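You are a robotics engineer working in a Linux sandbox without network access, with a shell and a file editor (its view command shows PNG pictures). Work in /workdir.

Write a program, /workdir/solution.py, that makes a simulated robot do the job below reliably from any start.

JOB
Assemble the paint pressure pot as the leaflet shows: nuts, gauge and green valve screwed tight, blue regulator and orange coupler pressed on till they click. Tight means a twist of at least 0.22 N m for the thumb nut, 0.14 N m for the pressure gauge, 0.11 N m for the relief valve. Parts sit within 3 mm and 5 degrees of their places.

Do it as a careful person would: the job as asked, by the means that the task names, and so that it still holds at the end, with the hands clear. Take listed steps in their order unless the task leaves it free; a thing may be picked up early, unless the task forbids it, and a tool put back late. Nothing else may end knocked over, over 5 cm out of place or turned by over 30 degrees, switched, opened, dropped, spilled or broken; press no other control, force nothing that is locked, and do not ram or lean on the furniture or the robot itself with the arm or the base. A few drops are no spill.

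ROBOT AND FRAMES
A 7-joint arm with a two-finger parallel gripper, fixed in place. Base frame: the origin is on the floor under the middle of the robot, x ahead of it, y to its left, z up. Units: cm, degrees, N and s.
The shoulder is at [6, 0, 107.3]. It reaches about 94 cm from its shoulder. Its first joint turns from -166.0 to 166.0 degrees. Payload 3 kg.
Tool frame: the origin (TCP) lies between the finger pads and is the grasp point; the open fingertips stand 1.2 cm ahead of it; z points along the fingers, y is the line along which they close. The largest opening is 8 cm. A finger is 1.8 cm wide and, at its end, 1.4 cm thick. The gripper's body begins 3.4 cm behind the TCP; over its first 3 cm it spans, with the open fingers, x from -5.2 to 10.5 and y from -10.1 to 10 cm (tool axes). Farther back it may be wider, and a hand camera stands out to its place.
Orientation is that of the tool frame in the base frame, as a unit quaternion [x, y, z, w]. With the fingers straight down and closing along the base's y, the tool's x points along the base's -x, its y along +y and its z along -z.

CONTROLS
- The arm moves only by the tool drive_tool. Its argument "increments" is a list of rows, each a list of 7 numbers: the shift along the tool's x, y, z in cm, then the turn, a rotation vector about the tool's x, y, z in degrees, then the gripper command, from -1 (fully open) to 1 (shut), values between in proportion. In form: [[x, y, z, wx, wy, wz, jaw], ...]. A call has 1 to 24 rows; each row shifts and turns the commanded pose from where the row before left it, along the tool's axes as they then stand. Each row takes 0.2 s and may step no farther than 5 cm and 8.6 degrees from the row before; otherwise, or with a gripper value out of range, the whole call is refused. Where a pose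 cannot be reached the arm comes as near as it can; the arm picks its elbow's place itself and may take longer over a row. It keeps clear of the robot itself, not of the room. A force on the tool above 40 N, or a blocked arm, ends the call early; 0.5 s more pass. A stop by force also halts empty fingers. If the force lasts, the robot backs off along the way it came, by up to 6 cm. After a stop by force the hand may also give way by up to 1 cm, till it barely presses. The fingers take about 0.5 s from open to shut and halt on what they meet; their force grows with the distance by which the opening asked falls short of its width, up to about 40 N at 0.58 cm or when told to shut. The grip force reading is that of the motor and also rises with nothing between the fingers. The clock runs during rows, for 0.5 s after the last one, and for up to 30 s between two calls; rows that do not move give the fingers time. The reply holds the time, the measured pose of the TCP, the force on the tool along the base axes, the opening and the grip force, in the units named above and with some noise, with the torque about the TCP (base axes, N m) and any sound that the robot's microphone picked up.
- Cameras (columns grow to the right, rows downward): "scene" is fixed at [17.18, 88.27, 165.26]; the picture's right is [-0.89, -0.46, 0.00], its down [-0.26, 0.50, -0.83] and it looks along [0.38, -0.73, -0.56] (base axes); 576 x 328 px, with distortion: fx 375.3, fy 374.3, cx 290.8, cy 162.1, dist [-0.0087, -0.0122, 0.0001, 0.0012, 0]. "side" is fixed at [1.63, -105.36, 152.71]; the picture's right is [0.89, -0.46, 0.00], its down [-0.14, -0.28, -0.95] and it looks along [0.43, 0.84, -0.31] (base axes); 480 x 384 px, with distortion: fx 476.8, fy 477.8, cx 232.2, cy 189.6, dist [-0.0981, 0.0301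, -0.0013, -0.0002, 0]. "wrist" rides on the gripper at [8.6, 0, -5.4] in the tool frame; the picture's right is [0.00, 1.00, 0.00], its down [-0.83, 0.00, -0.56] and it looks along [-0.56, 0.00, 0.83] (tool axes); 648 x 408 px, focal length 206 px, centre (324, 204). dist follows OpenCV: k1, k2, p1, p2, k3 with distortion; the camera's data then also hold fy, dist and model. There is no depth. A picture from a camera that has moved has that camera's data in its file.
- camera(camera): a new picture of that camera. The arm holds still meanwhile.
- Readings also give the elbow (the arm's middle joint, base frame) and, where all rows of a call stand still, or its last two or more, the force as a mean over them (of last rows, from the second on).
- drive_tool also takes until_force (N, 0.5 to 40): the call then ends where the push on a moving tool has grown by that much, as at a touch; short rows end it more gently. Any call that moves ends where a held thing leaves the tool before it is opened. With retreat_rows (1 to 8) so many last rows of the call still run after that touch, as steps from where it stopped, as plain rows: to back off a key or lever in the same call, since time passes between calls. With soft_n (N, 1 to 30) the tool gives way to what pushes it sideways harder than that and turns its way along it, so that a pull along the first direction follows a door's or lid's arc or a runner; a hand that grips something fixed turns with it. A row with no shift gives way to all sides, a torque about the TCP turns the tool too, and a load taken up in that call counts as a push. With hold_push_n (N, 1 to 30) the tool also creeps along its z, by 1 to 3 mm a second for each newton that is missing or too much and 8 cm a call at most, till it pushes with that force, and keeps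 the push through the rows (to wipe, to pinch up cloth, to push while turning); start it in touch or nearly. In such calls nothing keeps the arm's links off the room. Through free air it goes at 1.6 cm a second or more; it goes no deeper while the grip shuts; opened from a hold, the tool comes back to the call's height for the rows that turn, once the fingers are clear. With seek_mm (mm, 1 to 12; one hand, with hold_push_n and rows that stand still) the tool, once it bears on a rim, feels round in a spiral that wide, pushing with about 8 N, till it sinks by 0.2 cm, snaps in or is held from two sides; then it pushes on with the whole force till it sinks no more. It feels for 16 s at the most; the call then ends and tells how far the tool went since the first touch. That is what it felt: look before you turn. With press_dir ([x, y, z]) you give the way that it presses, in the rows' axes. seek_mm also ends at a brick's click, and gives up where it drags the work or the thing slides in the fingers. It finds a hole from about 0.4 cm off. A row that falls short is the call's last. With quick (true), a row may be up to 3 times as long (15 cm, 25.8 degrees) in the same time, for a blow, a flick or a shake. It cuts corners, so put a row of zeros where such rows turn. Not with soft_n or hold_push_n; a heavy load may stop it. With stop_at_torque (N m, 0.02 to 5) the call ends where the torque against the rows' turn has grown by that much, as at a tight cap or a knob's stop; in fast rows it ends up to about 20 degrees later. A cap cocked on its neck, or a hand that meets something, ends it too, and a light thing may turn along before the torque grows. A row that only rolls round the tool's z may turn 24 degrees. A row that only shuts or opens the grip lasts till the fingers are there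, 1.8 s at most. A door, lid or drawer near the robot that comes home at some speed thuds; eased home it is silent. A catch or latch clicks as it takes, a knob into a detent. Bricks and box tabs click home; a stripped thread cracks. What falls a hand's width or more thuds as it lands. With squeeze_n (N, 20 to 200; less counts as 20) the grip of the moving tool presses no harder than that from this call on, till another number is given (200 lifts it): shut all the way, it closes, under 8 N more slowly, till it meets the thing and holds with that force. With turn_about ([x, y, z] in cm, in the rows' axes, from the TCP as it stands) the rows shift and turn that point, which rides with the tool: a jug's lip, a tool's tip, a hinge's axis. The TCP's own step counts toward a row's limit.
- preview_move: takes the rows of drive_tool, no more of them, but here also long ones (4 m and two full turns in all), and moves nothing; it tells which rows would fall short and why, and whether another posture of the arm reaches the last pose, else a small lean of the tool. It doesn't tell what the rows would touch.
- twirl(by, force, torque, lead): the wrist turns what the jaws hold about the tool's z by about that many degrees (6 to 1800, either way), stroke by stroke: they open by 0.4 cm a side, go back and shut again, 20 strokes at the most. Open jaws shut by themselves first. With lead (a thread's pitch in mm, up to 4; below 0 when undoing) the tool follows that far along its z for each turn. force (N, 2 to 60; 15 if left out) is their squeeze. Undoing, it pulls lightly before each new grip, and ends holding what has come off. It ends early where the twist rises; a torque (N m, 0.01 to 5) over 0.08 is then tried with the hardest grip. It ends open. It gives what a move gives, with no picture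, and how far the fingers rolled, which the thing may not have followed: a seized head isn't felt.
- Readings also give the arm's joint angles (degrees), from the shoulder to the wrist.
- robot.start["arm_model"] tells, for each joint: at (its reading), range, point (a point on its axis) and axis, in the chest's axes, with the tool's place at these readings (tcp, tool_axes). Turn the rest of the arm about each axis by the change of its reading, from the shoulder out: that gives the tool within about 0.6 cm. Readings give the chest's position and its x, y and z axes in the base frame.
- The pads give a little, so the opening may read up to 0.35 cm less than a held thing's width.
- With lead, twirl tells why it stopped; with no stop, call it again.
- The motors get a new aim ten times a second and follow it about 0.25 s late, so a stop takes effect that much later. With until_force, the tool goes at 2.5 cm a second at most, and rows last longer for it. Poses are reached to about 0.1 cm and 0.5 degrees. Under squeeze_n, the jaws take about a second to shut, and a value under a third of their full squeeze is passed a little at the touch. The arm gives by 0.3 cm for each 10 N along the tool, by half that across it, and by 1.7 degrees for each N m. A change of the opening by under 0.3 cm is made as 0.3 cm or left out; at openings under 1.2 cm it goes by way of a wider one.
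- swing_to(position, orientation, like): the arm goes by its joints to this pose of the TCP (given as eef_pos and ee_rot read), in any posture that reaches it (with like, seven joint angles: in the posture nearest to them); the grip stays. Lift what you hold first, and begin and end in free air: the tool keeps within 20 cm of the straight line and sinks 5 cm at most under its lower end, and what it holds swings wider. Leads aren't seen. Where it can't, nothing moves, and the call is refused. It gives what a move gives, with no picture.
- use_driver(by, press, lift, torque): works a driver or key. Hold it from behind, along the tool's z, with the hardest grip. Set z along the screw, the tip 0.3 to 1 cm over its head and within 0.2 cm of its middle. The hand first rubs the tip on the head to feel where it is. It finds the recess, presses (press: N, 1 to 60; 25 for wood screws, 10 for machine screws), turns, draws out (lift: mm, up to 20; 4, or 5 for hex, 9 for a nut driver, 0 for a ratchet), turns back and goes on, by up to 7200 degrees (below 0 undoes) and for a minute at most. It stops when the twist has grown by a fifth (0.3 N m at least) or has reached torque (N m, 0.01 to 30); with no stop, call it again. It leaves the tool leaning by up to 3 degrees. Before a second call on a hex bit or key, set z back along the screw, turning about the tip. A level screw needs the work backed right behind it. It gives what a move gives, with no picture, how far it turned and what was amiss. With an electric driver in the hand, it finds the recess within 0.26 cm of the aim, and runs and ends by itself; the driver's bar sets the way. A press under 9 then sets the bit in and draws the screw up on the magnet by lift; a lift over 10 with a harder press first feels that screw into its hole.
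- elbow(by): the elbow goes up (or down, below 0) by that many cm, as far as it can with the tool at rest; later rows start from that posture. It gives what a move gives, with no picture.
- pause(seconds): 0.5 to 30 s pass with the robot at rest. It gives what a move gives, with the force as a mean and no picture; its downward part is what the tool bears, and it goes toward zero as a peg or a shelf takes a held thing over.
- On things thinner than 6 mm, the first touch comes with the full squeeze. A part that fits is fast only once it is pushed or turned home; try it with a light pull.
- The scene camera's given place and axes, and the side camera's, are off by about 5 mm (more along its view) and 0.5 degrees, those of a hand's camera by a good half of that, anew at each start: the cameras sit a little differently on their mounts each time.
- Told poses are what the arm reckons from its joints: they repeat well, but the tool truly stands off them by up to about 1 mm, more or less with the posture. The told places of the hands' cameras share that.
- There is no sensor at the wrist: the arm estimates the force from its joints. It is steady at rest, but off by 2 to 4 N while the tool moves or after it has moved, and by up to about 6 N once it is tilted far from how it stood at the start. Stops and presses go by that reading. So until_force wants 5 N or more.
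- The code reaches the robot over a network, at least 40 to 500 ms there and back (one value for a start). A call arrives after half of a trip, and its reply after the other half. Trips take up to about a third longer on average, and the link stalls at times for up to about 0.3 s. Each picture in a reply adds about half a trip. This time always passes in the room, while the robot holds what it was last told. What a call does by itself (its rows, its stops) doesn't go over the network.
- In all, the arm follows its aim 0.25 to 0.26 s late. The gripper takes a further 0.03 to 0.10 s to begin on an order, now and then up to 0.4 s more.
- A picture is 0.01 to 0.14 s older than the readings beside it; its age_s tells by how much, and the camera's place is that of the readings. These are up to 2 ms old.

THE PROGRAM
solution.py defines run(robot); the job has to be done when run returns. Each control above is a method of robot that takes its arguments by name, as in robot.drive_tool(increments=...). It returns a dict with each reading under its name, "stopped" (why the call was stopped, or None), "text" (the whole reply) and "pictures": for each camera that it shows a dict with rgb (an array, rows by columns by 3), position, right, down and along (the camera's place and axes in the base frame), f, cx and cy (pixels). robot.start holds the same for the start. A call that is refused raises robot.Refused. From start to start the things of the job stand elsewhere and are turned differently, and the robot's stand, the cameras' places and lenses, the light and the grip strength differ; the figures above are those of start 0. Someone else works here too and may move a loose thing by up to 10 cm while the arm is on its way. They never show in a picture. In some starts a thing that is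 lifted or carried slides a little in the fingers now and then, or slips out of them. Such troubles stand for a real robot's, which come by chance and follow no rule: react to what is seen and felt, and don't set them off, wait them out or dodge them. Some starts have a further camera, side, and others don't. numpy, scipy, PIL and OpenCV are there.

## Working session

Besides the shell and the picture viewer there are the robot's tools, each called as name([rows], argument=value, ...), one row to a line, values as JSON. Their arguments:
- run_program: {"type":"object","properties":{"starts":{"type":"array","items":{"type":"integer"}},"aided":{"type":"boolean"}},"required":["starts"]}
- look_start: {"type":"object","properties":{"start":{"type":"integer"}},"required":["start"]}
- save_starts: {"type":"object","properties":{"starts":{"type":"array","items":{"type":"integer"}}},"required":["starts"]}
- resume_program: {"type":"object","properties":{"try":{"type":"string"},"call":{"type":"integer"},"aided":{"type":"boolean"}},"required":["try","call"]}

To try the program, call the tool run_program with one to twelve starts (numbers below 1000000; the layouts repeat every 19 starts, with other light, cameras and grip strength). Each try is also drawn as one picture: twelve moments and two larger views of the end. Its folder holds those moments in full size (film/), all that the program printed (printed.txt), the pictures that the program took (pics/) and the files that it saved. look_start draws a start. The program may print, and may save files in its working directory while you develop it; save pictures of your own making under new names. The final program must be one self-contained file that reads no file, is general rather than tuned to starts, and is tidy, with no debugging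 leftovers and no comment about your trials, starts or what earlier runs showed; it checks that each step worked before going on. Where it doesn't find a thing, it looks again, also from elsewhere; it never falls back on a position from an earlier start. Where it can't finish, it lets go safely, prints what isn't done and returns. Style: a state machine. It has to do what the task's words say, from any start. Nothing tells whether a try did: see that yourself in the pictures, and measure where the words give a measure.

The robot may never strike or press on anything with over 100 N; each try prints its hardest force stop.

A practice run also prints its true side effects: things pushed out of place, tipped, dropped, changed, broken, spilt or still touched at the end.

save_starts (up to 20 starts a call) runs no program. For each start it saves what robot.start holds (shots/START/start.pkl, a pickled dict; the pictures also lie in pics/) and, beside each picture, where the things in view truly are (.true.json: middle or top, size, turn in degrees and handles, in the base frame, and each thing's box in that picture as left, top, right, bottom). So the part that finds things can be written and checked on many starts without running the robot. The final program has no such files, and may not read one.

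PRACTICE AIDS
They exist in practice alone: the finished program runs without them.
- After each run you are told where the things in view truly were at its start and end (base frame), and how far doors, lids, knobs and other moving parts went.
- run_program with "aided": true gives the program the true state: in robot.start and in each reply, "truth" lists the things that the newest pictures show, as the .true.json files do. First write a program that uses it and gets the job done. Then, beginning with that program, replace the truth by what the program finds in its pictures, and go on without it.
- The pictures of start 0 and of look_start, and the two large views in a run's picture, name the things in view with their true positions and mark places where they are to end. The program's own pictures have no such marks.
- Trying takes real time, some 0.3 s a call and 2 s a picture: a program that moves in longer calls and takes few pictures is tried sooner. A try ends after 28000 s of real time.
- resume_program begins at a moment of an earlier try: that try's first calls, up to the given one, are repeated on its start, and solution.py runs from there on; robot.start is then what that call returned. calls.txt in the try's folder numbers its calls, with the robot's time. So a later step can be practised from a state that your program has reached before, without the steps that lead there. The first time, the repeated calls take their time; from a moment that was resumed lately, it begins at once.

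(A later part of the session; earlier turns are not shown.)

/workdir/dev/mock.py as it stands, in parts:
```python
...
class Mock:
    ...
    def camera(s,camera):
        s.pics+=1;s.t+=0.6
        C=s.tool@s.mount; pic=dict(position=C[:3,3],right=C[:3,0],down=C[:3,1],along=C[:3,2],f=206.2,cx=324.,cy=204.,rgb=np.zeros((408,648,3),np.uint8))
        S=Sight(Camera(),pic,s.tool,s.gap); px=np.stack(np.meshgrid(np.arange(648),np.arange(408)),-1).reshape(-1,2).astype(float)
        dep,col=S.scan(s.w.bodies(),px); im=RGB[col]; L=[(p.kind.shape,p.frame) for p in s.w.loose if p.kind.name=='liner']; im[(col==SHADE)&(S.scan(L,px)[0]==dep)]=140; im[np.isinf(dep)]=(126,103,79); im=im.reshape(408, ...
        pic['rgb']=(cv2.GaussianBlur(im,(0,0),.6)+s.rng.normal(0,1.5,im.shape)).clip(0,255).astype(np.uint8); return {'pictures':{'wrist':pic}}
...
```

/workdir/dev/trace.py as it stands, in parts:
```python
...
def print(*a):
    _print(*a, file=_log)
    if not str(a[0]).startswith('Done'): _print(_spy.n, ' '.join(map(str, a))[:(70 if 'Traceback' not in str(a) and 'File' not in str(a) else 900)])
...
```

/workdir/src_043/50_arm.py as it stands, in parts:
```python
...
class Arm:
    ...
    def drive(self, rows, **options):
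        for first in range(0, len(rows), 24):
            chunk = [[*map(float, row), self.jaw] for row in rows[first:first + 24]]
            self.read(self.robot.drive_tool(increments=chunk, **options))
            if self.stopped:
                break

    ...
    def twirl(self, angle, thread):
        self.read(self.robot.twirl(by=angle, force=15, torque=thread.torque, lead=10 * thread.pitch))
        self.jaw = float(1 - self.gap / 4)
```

View /workdir/v/ends043.png

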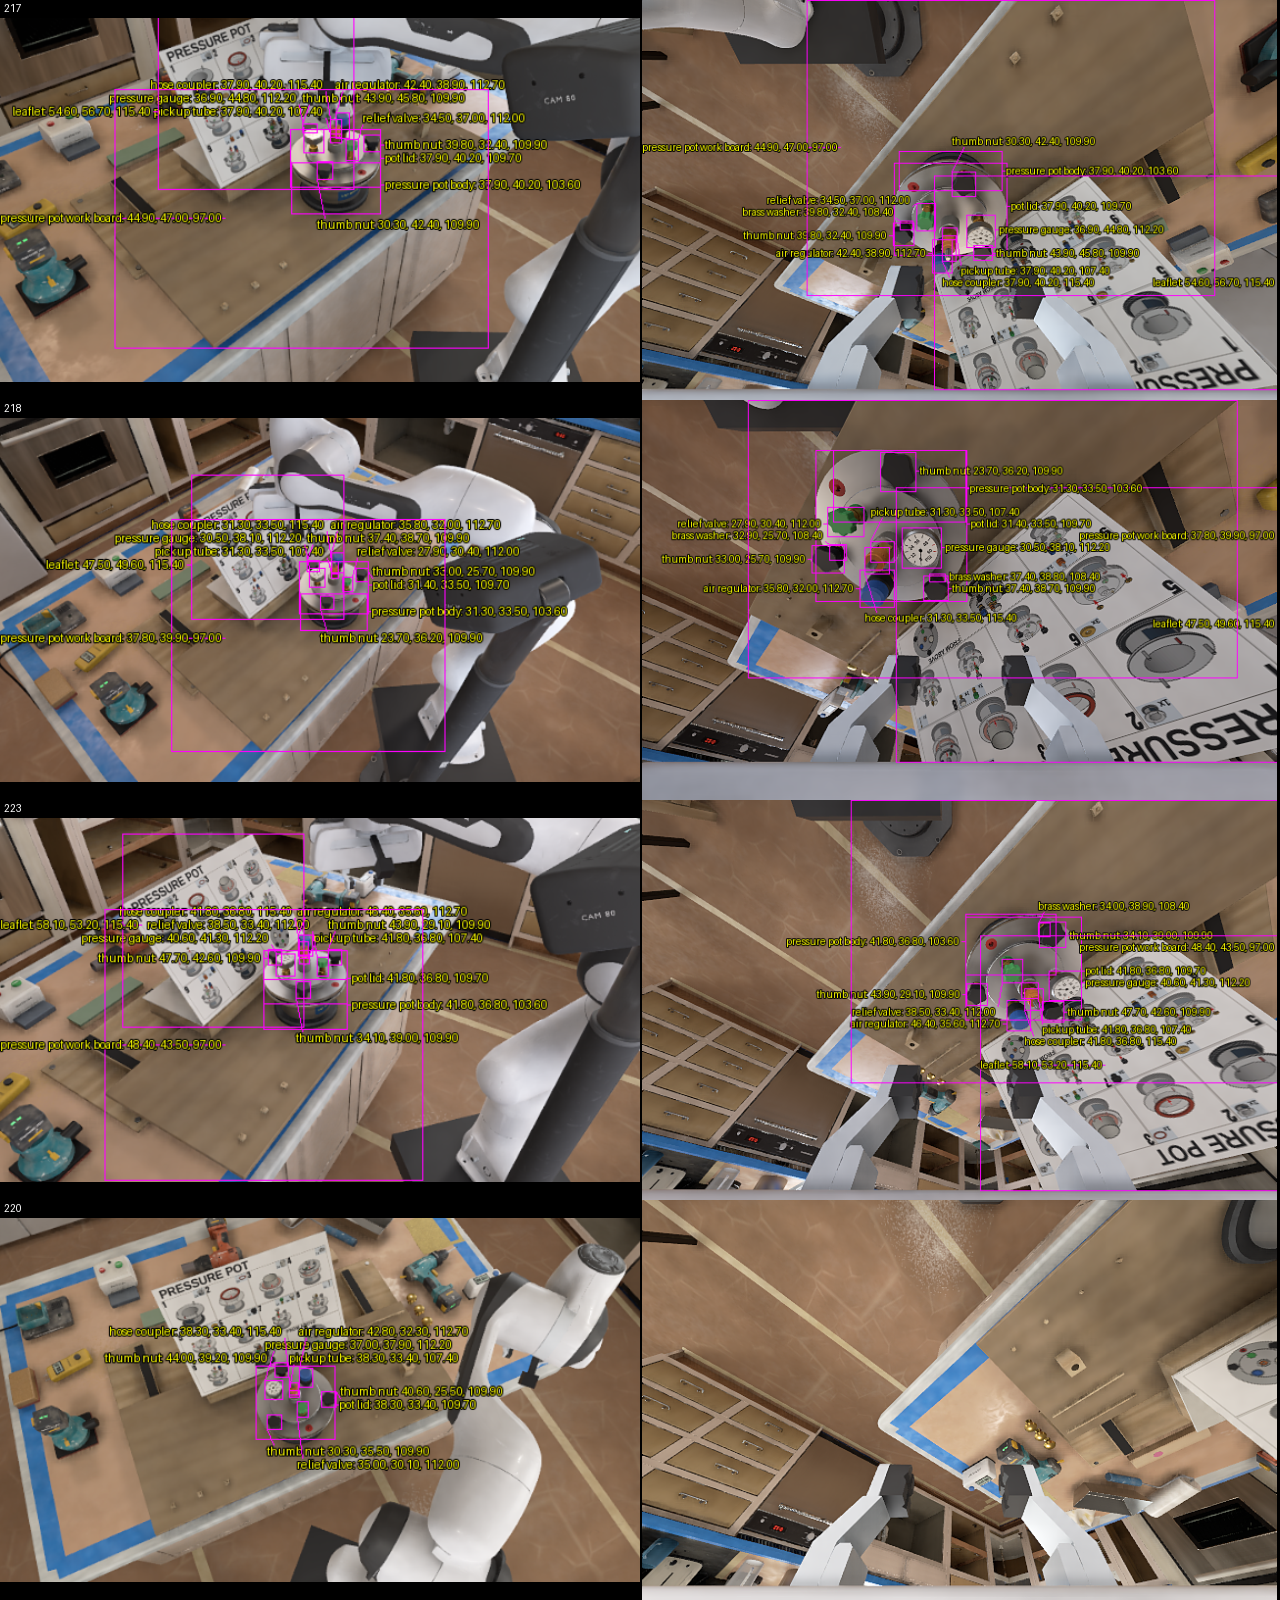

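```bash
cd /workdir && grep -n twirl runs/043_start219/calls.txt; echo; awk '$1>=318 && $1<=375' runs/043_start219/calls.txt | tr '\n' ';' | sed 's/drive_tool/d/g'; echo; cat dev/build.py; cat dev/t16.py
```

```text
203:203 380.2 s twirl
252:252 480.1 s twirl
254:254 521.2 s twirl
256:256 544.3 s twirl
258:258 567.0 s twirl
260:260 608.3 s twirl
363:363 832.3 s twirl
408:408 943.8 s twirl
450:450 1047.8 s twirl

318 730.5 s d;319 735.1 s d;320 737.0 s d;321 740.1 s d;322 741.0 s d;323 742.5 s d;324 745.6 s d;325 746.9 s d;326 750.0 s d;327 750.9 s d;328 752.4 s d;329 756.7 s d;330 757.8 s d;331 760.9 s d;332 761.8 s d;333 763.5 s d;334 766.6 s d;335 768.1 s d;336 771.2 s d;337 772.1 s d;338 773.8 s d;339 777.4 s d;340 778.5 s d;341 781.6 s d;342 782.5 s d;343 784.0 s d;344 787.9 s d;345 789.4 s d;346 792.6 s d;347 793.5 s d;348 795.0 s d;349 800.2 s d;350 802.1 s d;351 805.1 s d;352 806.0 s d;353 807.5 s d;354 809.6 s d;355 810.7 s d;356 812.4 s d;357 813.3 s d;358 814.8 s d;359 815.8 s d;360 816.9 s d;361 817.8 s d;362 818.6 s d;363 832.3 s twirl;364 833.2 s d;365 834.7 s d;366 835.6 s d;367 837.1 s d;368 838.7 s d;369 841.2 s d;370 841.4 s camera;371 846.8 s d;372 847.0 s camera;373 848.4 s d;374 848.6 s camera;375 850.9 s d;
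"""build.py [final | dev | resume RUN CALL]"""
import sys,glob,pickle,base64
src=''.join(open(f).read() for f in sorted(glob.glob('/workdir/src/[0-8]*.py')))
if sys.argv[1]!='final':
    t=open('/workdir/dev/trace.py').read()
    if sys.argv[1]=='resume':
        P=pickle.load(open(f'/workdir/runs/{sys.argv[2]}/points.pkl','rb')); print({k:v['done'] for k,v in P.items()})
        t=t.replace('RESUME = None','RESUME = %r'%base64.b64encode(pickle.dumps(P[int(sys.argv[3])])))
    src+=t
    if sys.argv[1] not in ('dev','resume'): src+=open(f'/workdir/dev/{sys.argv[1]}.py').read()
else: src=src.rstrip()+'\n'
open('/workdir/solution.py','w').write(src); compile(src,'s','exec'); print(len(src.splitlines()),'lines')
"""true angle past whole turns of each threaded part"""
exec(open('/workdir/dev/lib.py').read())
R={}
for run in sorted(glob.glob('/workdir/runs/0[1-9][0-9]_*')):
    if not os.path.exists(run+'/shots.pkl') or run<'/workdir/runs/019' or (len(sys.argv)>1 and sys.argv[1] not in run): continue
    S=load(run+'/shots.pkl'); last=None
    for d in S:
        if d['state']=='carry': last=d
        if d['state']=='verify' and last is not None and d['snap']['goal'] is not None and last['snap']['done']==d['snap']['done']:
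            c=d['snap']['goal'][:2,3]
            def rel(d,name):
                T=[t for t in d['truth'] if name in t['name'] and np.linalg.norm(t['centre'][:2]-c)<1]; P=[t for t in d['truth'] if 'pot lid' in t['name']]
                return T[0]['yaw']-P[0]['yaw'] if T and P else None
            for name in ('thumb nut','relief valve','pressure gauge'):
                a,b=rel(last,name),rel(d,name)
                if a is not None and b is not None: R.setdefault(os.path.basename(run),[]).append(name.split()[1][0]+str(int(wrapped(a-b))))
            last=None
for k,v in R.items(): print(k,*v)
```

```bash
cd /workdir && awk '$1>=176 && $1<=272' runs/043_start219/calls.txt | tr '\n' ';' | sed 's/drive_tool/d/g; s/ s / /g'; echo; ls runs/043_start219 runs/043_start219/pics | head -80 | tr '\n' ' '
cat > solution.py <<'P'
import numpy as np
def show(tag, r):
    print(tag, r['text'][:700].replace('\n', ' | '))
    for t in r.get('truth', []) or []:
        if 'nut' in str(t.get('name', '')): print('   ', {k: v for k, v in t.items() if k != 'box'})
def run(robot):
    show('RESUMED', robot.start)
    show('PIC', robot.camera(camera='scene'))
    show('TWIRL 0.3', robot.twirl(by=240, force=15, torque=0.3, lead=1.25))
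    show('PIC', robot.camera(camera='scene'))
P
```

```text
176 314.4 d;177 315.3 d;178 316.8 d;179 320.1 d;180 321.6 d;181 324.8 d;182 325.6 d;183 327.1 d;184 330.3 d;185 331.8 d;186 334.9 d;187 335.8 d;188 337.5 d;189 342.0 d;190 343.5 d;191 346.6 d;192 347.6 d;193 349.0 d;194 352.1 d;195 353.6 d;196 356.7 d;197 357.6 d;198 359.3 d;199 361.4 d;200 362.9 d;201 363.8 d;202 364.7 d;203 380.2 twirl;204 381.1 d;205 383.0 d;206 384.4 d;207 388.7 d;208 390.3 d;209 392.8 d;210 393.0 camera;211 397.5 d;212 397.8 camera;213 399.3 d;214 399.5 camera;215 401.8 d;216 403.4 d;217 405.4 d;218 407.8 d;219 413.5 d;220 415.6 d;221 415.9 camera;222 416.9 d;223 417.8 d;224 421.0 d;225 426.5 d;226 428.0 d;227 429.6 d;228 430.5 d;229 431.6 d;230 434.7 d;231 435.6 d;232 437.1 d;233 440.2 d;234 441.3 d;235 444.4 d;236 445.3 d;237 446.8 d;238 449.9 d;239 451.4 d;240 454.6 d;241 455.4 d;242 456.9 d;243 460.6 d;244 461.5 d;245 464.0 d;246 464.9 d;247 466.4 d;248 467.8 d;249 468.9 d;250 469.8 d;251 470.7 d;252 480.1 twirl;253 481.0 d;254 521.2 twirl;255 522.1 d;256 544.3 twirl;257 545.2 d;258 567.0 twirl;259 567.9 d;260 608.3 twirl;261 609.2 d;262 611.5 d;263 612.9 d;264 616.1 d;265 617.2 d;266 619.7 d;267 619.9 camera;268 624.4 d;269 624.5 camera;270 626.0 d;271 626.2 camera;272 629.9 d;
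runs/043_start219: calls.txt film film.png pics printed.txt solution.py  runs/043_start219/pics: 000_scene.json 000_scene.png 000_side.json 000_side.png 000_wrist.json 000_wrist.png 001_wrist.json 001_wrist.png 002_wrist.json 002_wrist.png 004_wrist.json 004_wrist.png 005_wrist.json 005_wrist.png 007_wrist.json 007_wrist.png 010_wrist.json 010_wrist.png 013_wrist.json 013_wrist.png 015_wrist.json 015_wrist.png 018_wrist.json 018_wrist.png 021_wrist.json 021_wrist.png 024_wrist.json 024_wrist.png 026_wrist.json 026_wrist.png 034_wrist.json 034_wrist.png 052_wrist.json 052_wrist.png 055_wrist.json 055_wrist.png 057_wrist.json 057_wrist.png 065_wrist.json 065_wrist.png 079_wrist.json 079_wrist.png 090_wrist.json 090_wrist.png 093_wrist.json 093_wrist.png 095_wrist.json 095_wrist.png 104_wrist.json 104_wrist.png 113_wrist.json 113_wrist.png 116_wrist.json 116_wrist.png 118_wrist.json 118_wrist.png 126_wrist.json 126_wrist.png 134_wrist.json 134_wrist.png 137_wrist.json 137_wrist.png 139_wrist.json 139_wrist.png 147_wrist.json 147_wrist.png 156_wrist.json 156_wrist.png 158_wrist.json 158_wrist.png 160_wrist.json 
```

resume_program(try="043_start219", call=260, aided=true)

```text
start 219: the program ran to its end; ended at 621 s after 3 calls; force stops 0; side effects: none; picture: runs/044_start219/film.png
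truly, at the start (base frame, cm): lid gasket middle [60.0, -22.3, 98.7], turned -90.0 degrees; pot liner middle [49.0, -8.0, 102.3], turned -90.0 degrees; pot lid middle [57.5, 43.0, 99.9], turned -90.0 degrees; brass washer middle [36.5, 48.5, 98.5], turned -90.0 degrees; brass washer middle [36.5, 41.5, 98.5], turned -90.0 degrees; brass washer middle [36.5, 34.5, 98.5], turned -90.0 degrees; pickup tube middle [45.5, -21.0, 104.8], turned -90.0 degrees; thumb nut middle [42.5, 48.3, 98.9], turned -90.0 degrees; thumb nut middle [42.5, 41.3, 98.9], turned -90.0 degrees; thumb nut middle [42.5, 34.3, 98.9], turned -90.0 degrees; pressure gauge middle [37.0, -20.0, 99.8], turned -90.0 degrees; relief valve middle [37.0, -13.5, 99.6], turned -90.0 degrees; air regulator middle [37.0, -27.0, 100.2], turned -90.0 degrees; hose coupler middle [37.0, -7.5, 99.4], turned -90.0 degrees; leaflet middle [68.7, 11.5, 115.4], turned -90.0 degrees; pressure pot body middle [45.5, 11.5, 103.6], turned -90.0 degrees
truly, at the end (base frame, cm): lid gasket middle [45.7, 11.7, 107.1], turned -74.0 degrees; pot liner middle [45.7, 11.6, 103.9], turned -90.0 degrees; pot lid middle [45.7, 11.7, 109.7], turned -90.0 degrees; brass washer middle [41.8, 4.7, 108.4], turned -44.0 degrees; brass washer middle [41.6, 18.6, 108.4], turned -135.0 degrees; brass washer middle [53.8, 11.7, 108.4], turned -90.0 degrees; pickup tube middle [45.5, -21.0, 104.8], turned -90.0 degrees; thumb nut middle [42.5, 48.3, 98.9], turned -90.0 degrees; thumb nut middle [41.6, 18.8, 109.9], turned 79.0 degrees; thumb nut middle [54.0, 11.7, 109.9], turned -17.0 degrees; pressure gauge middle [37.0, -20.0, 99.8], turned -90.0 degrees; relief valve middle [37.0, -13.5, 99.6], turned -90.0 degrees; air regulator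 middle [37.0, -27.0, 100.2], turned -90.0 degrees; hose coupler middle [37.0, -7.5, 99.4], turned -90.0 degrees; pressure pot body middle [45.7, 11.7, 103.6], turned -89.0 degrees; pressure pot work board middle [55.0, 11.5, 97.0], turned -90.0 degrees
truly, parts that move: palm sander switch turns from 0 (shut) to 50 (open) degrees: -0 at the start, -0 to -0 on the way, -0 at the end
ger_gap: 4.71 | grip_force: 0.1 | joint angles: [-64.4, -82.6, 55.5, 133.1, 59.8, 108.9, 1.6] | elbow: [-1.19, 30.6, 116.0] | chest position: [-0.0, 0.0, 107.3] | chest axes: [[1.0, 0.0, 0.0], [0.0, 1.0, 0.0], [0.0, 0.0, 1.0]] | fingers rolled: 181.0 | strokes: 4 | stopped: the twist at the wrist rose to the torque asked for
    {'name': 'thumb nut', 'centre': [42.5, 48.3, 98.9], 'size': [3.1, 3.2, 2.7], 'yaw': -90.0, 'tilt': 0, 'foot_top_z': [97.6, 100.3]}
    {'name': 'thumb nut', 'centre': [41.6, 18.8, 109.9], 'size': [3.1, 3.2, 2.7], 'yaw': 79.0, 'tilt': 0, 'foot_top_z': [108.6, 111.3]}
    {'name': 'thumb nut', 'centre': [54.0, 11.7, 109.9], 'size': [3.1, 3.2, 2.7], 'yaw': -17.0, 'tilt': 0, 'foot_top_z': [108.6, 111.3]}
PIC taken
    {'name': 'thumb nut', 'centre': [42.5, 48.3, 98.9], 'size': [3.1, 3.2, 2.7], 'yaw': -90.0, 'tilt': 0, 'foot_top_z': [97.6, 100.3]}
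    {'name': 'thumb nut', 'centre': [41.6, 18.8, 109.9], 'size': [3.1, 3.2, 2.7], 'yaw': 79.0, 'tilt': 0, 'foot_top_z': [108.6, 111.3]}
    {'name': 'thumb nut', 'centre': [54.0, 11.7, 109.9], 'size': [3.1, 3.2, 2.7], 'yaw': -17.0, 'tilt': 0, 'foot_top_z': [108.6, 111.3]}
TWIRL 0.3 t: 620.8 | eef_pos: [41.54, 18.7, 111.61] | ee_rot: [0.252, 0.968, 0.001, -0.001] | contact_force: [1.3, -1.3, 1.3] | mean force: [1.21, -1.2, 1.35] | moment: [0.34, -0.16, 0.08] | finger_gap: 4.83 | grip_force: 0.1 | joint angles: [-63.7, -81.6, 55.7, 133.2, 59.2, 108.0, 4.8] | elbow: [-1.49, 30.42, 116.51] | chest position: [-0.0, 0.0, 107.3] | chest axes: [[1.0, 0.0, 0.0], [0.0, 1.0, 0.0], [0.0, 0.0, 1.0]] | fingers rolled: 1.0 | strokes: 2 | stopped: the twist at the wrist rose to the torque asked for
    {'name': 'thumb nut', 'centre': [42.5, 48.3, 98.9], 'size': [3.1, 3.2, 2.7], 'yaw': -90.0, 'tilt': 0, 'foot_top_z': [97.6, 100.3]}
    {'name': 'thumb nut', 'centre': [41.6, 18.8, 109.9], 'size': [3.1, 3.2, 2.7], 'yaw': 79.0, 'tilt': 0, 'foot_top_z': [108.6, 111.3]}
    {'name': 'thumb nut', 'centre': [54.0, 11.7, 109.9], 'size': [3.1, 3.2, 2.7], 'yaw': -17.0, 'tilt': 0, 'foot_top_z': [108.6, 111.3]}
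PIC taken
    {'name': 'thumb nut', 'centre': [42.5, 48.3, 98.9], 'size': [3.1, 3.2, 2.7], 'yaw': -90.0, 'tilt': 0, 'foot_top_z': [97.6, 100.3]}
    {'name': 'thumb nut', 'centre': [41.6, 18.8, 109.9], 'size': [3.1, 3.2, 2.7], 'yaw': 79.0, 'tilt': 0, 'foot_top_z': [108.6, 111.3]}
    {'name': 'thumb nut', 'centre': [54.0, 11.7, 109.9], 'size': [3.1, 3.2, 2.7], 'yaw': -17.0, 'tilt': 0, 'foot_top_z': [108.6, 111.3]}
```

```bash
cd /workdir && cp dev/final_043.py solution.py && cmp solution.py dev/final_043.py && echo restored
```

```text
restored
```

```bash
cd /workdir && cmp solution.py runs/043_start212/solution.py && cmp solution.py runs/043_start223/solution.py && python3 -c "import solution; print('identical to the tried file;', callable(solution.run))"
```

```text
identical to the tried file; True
```

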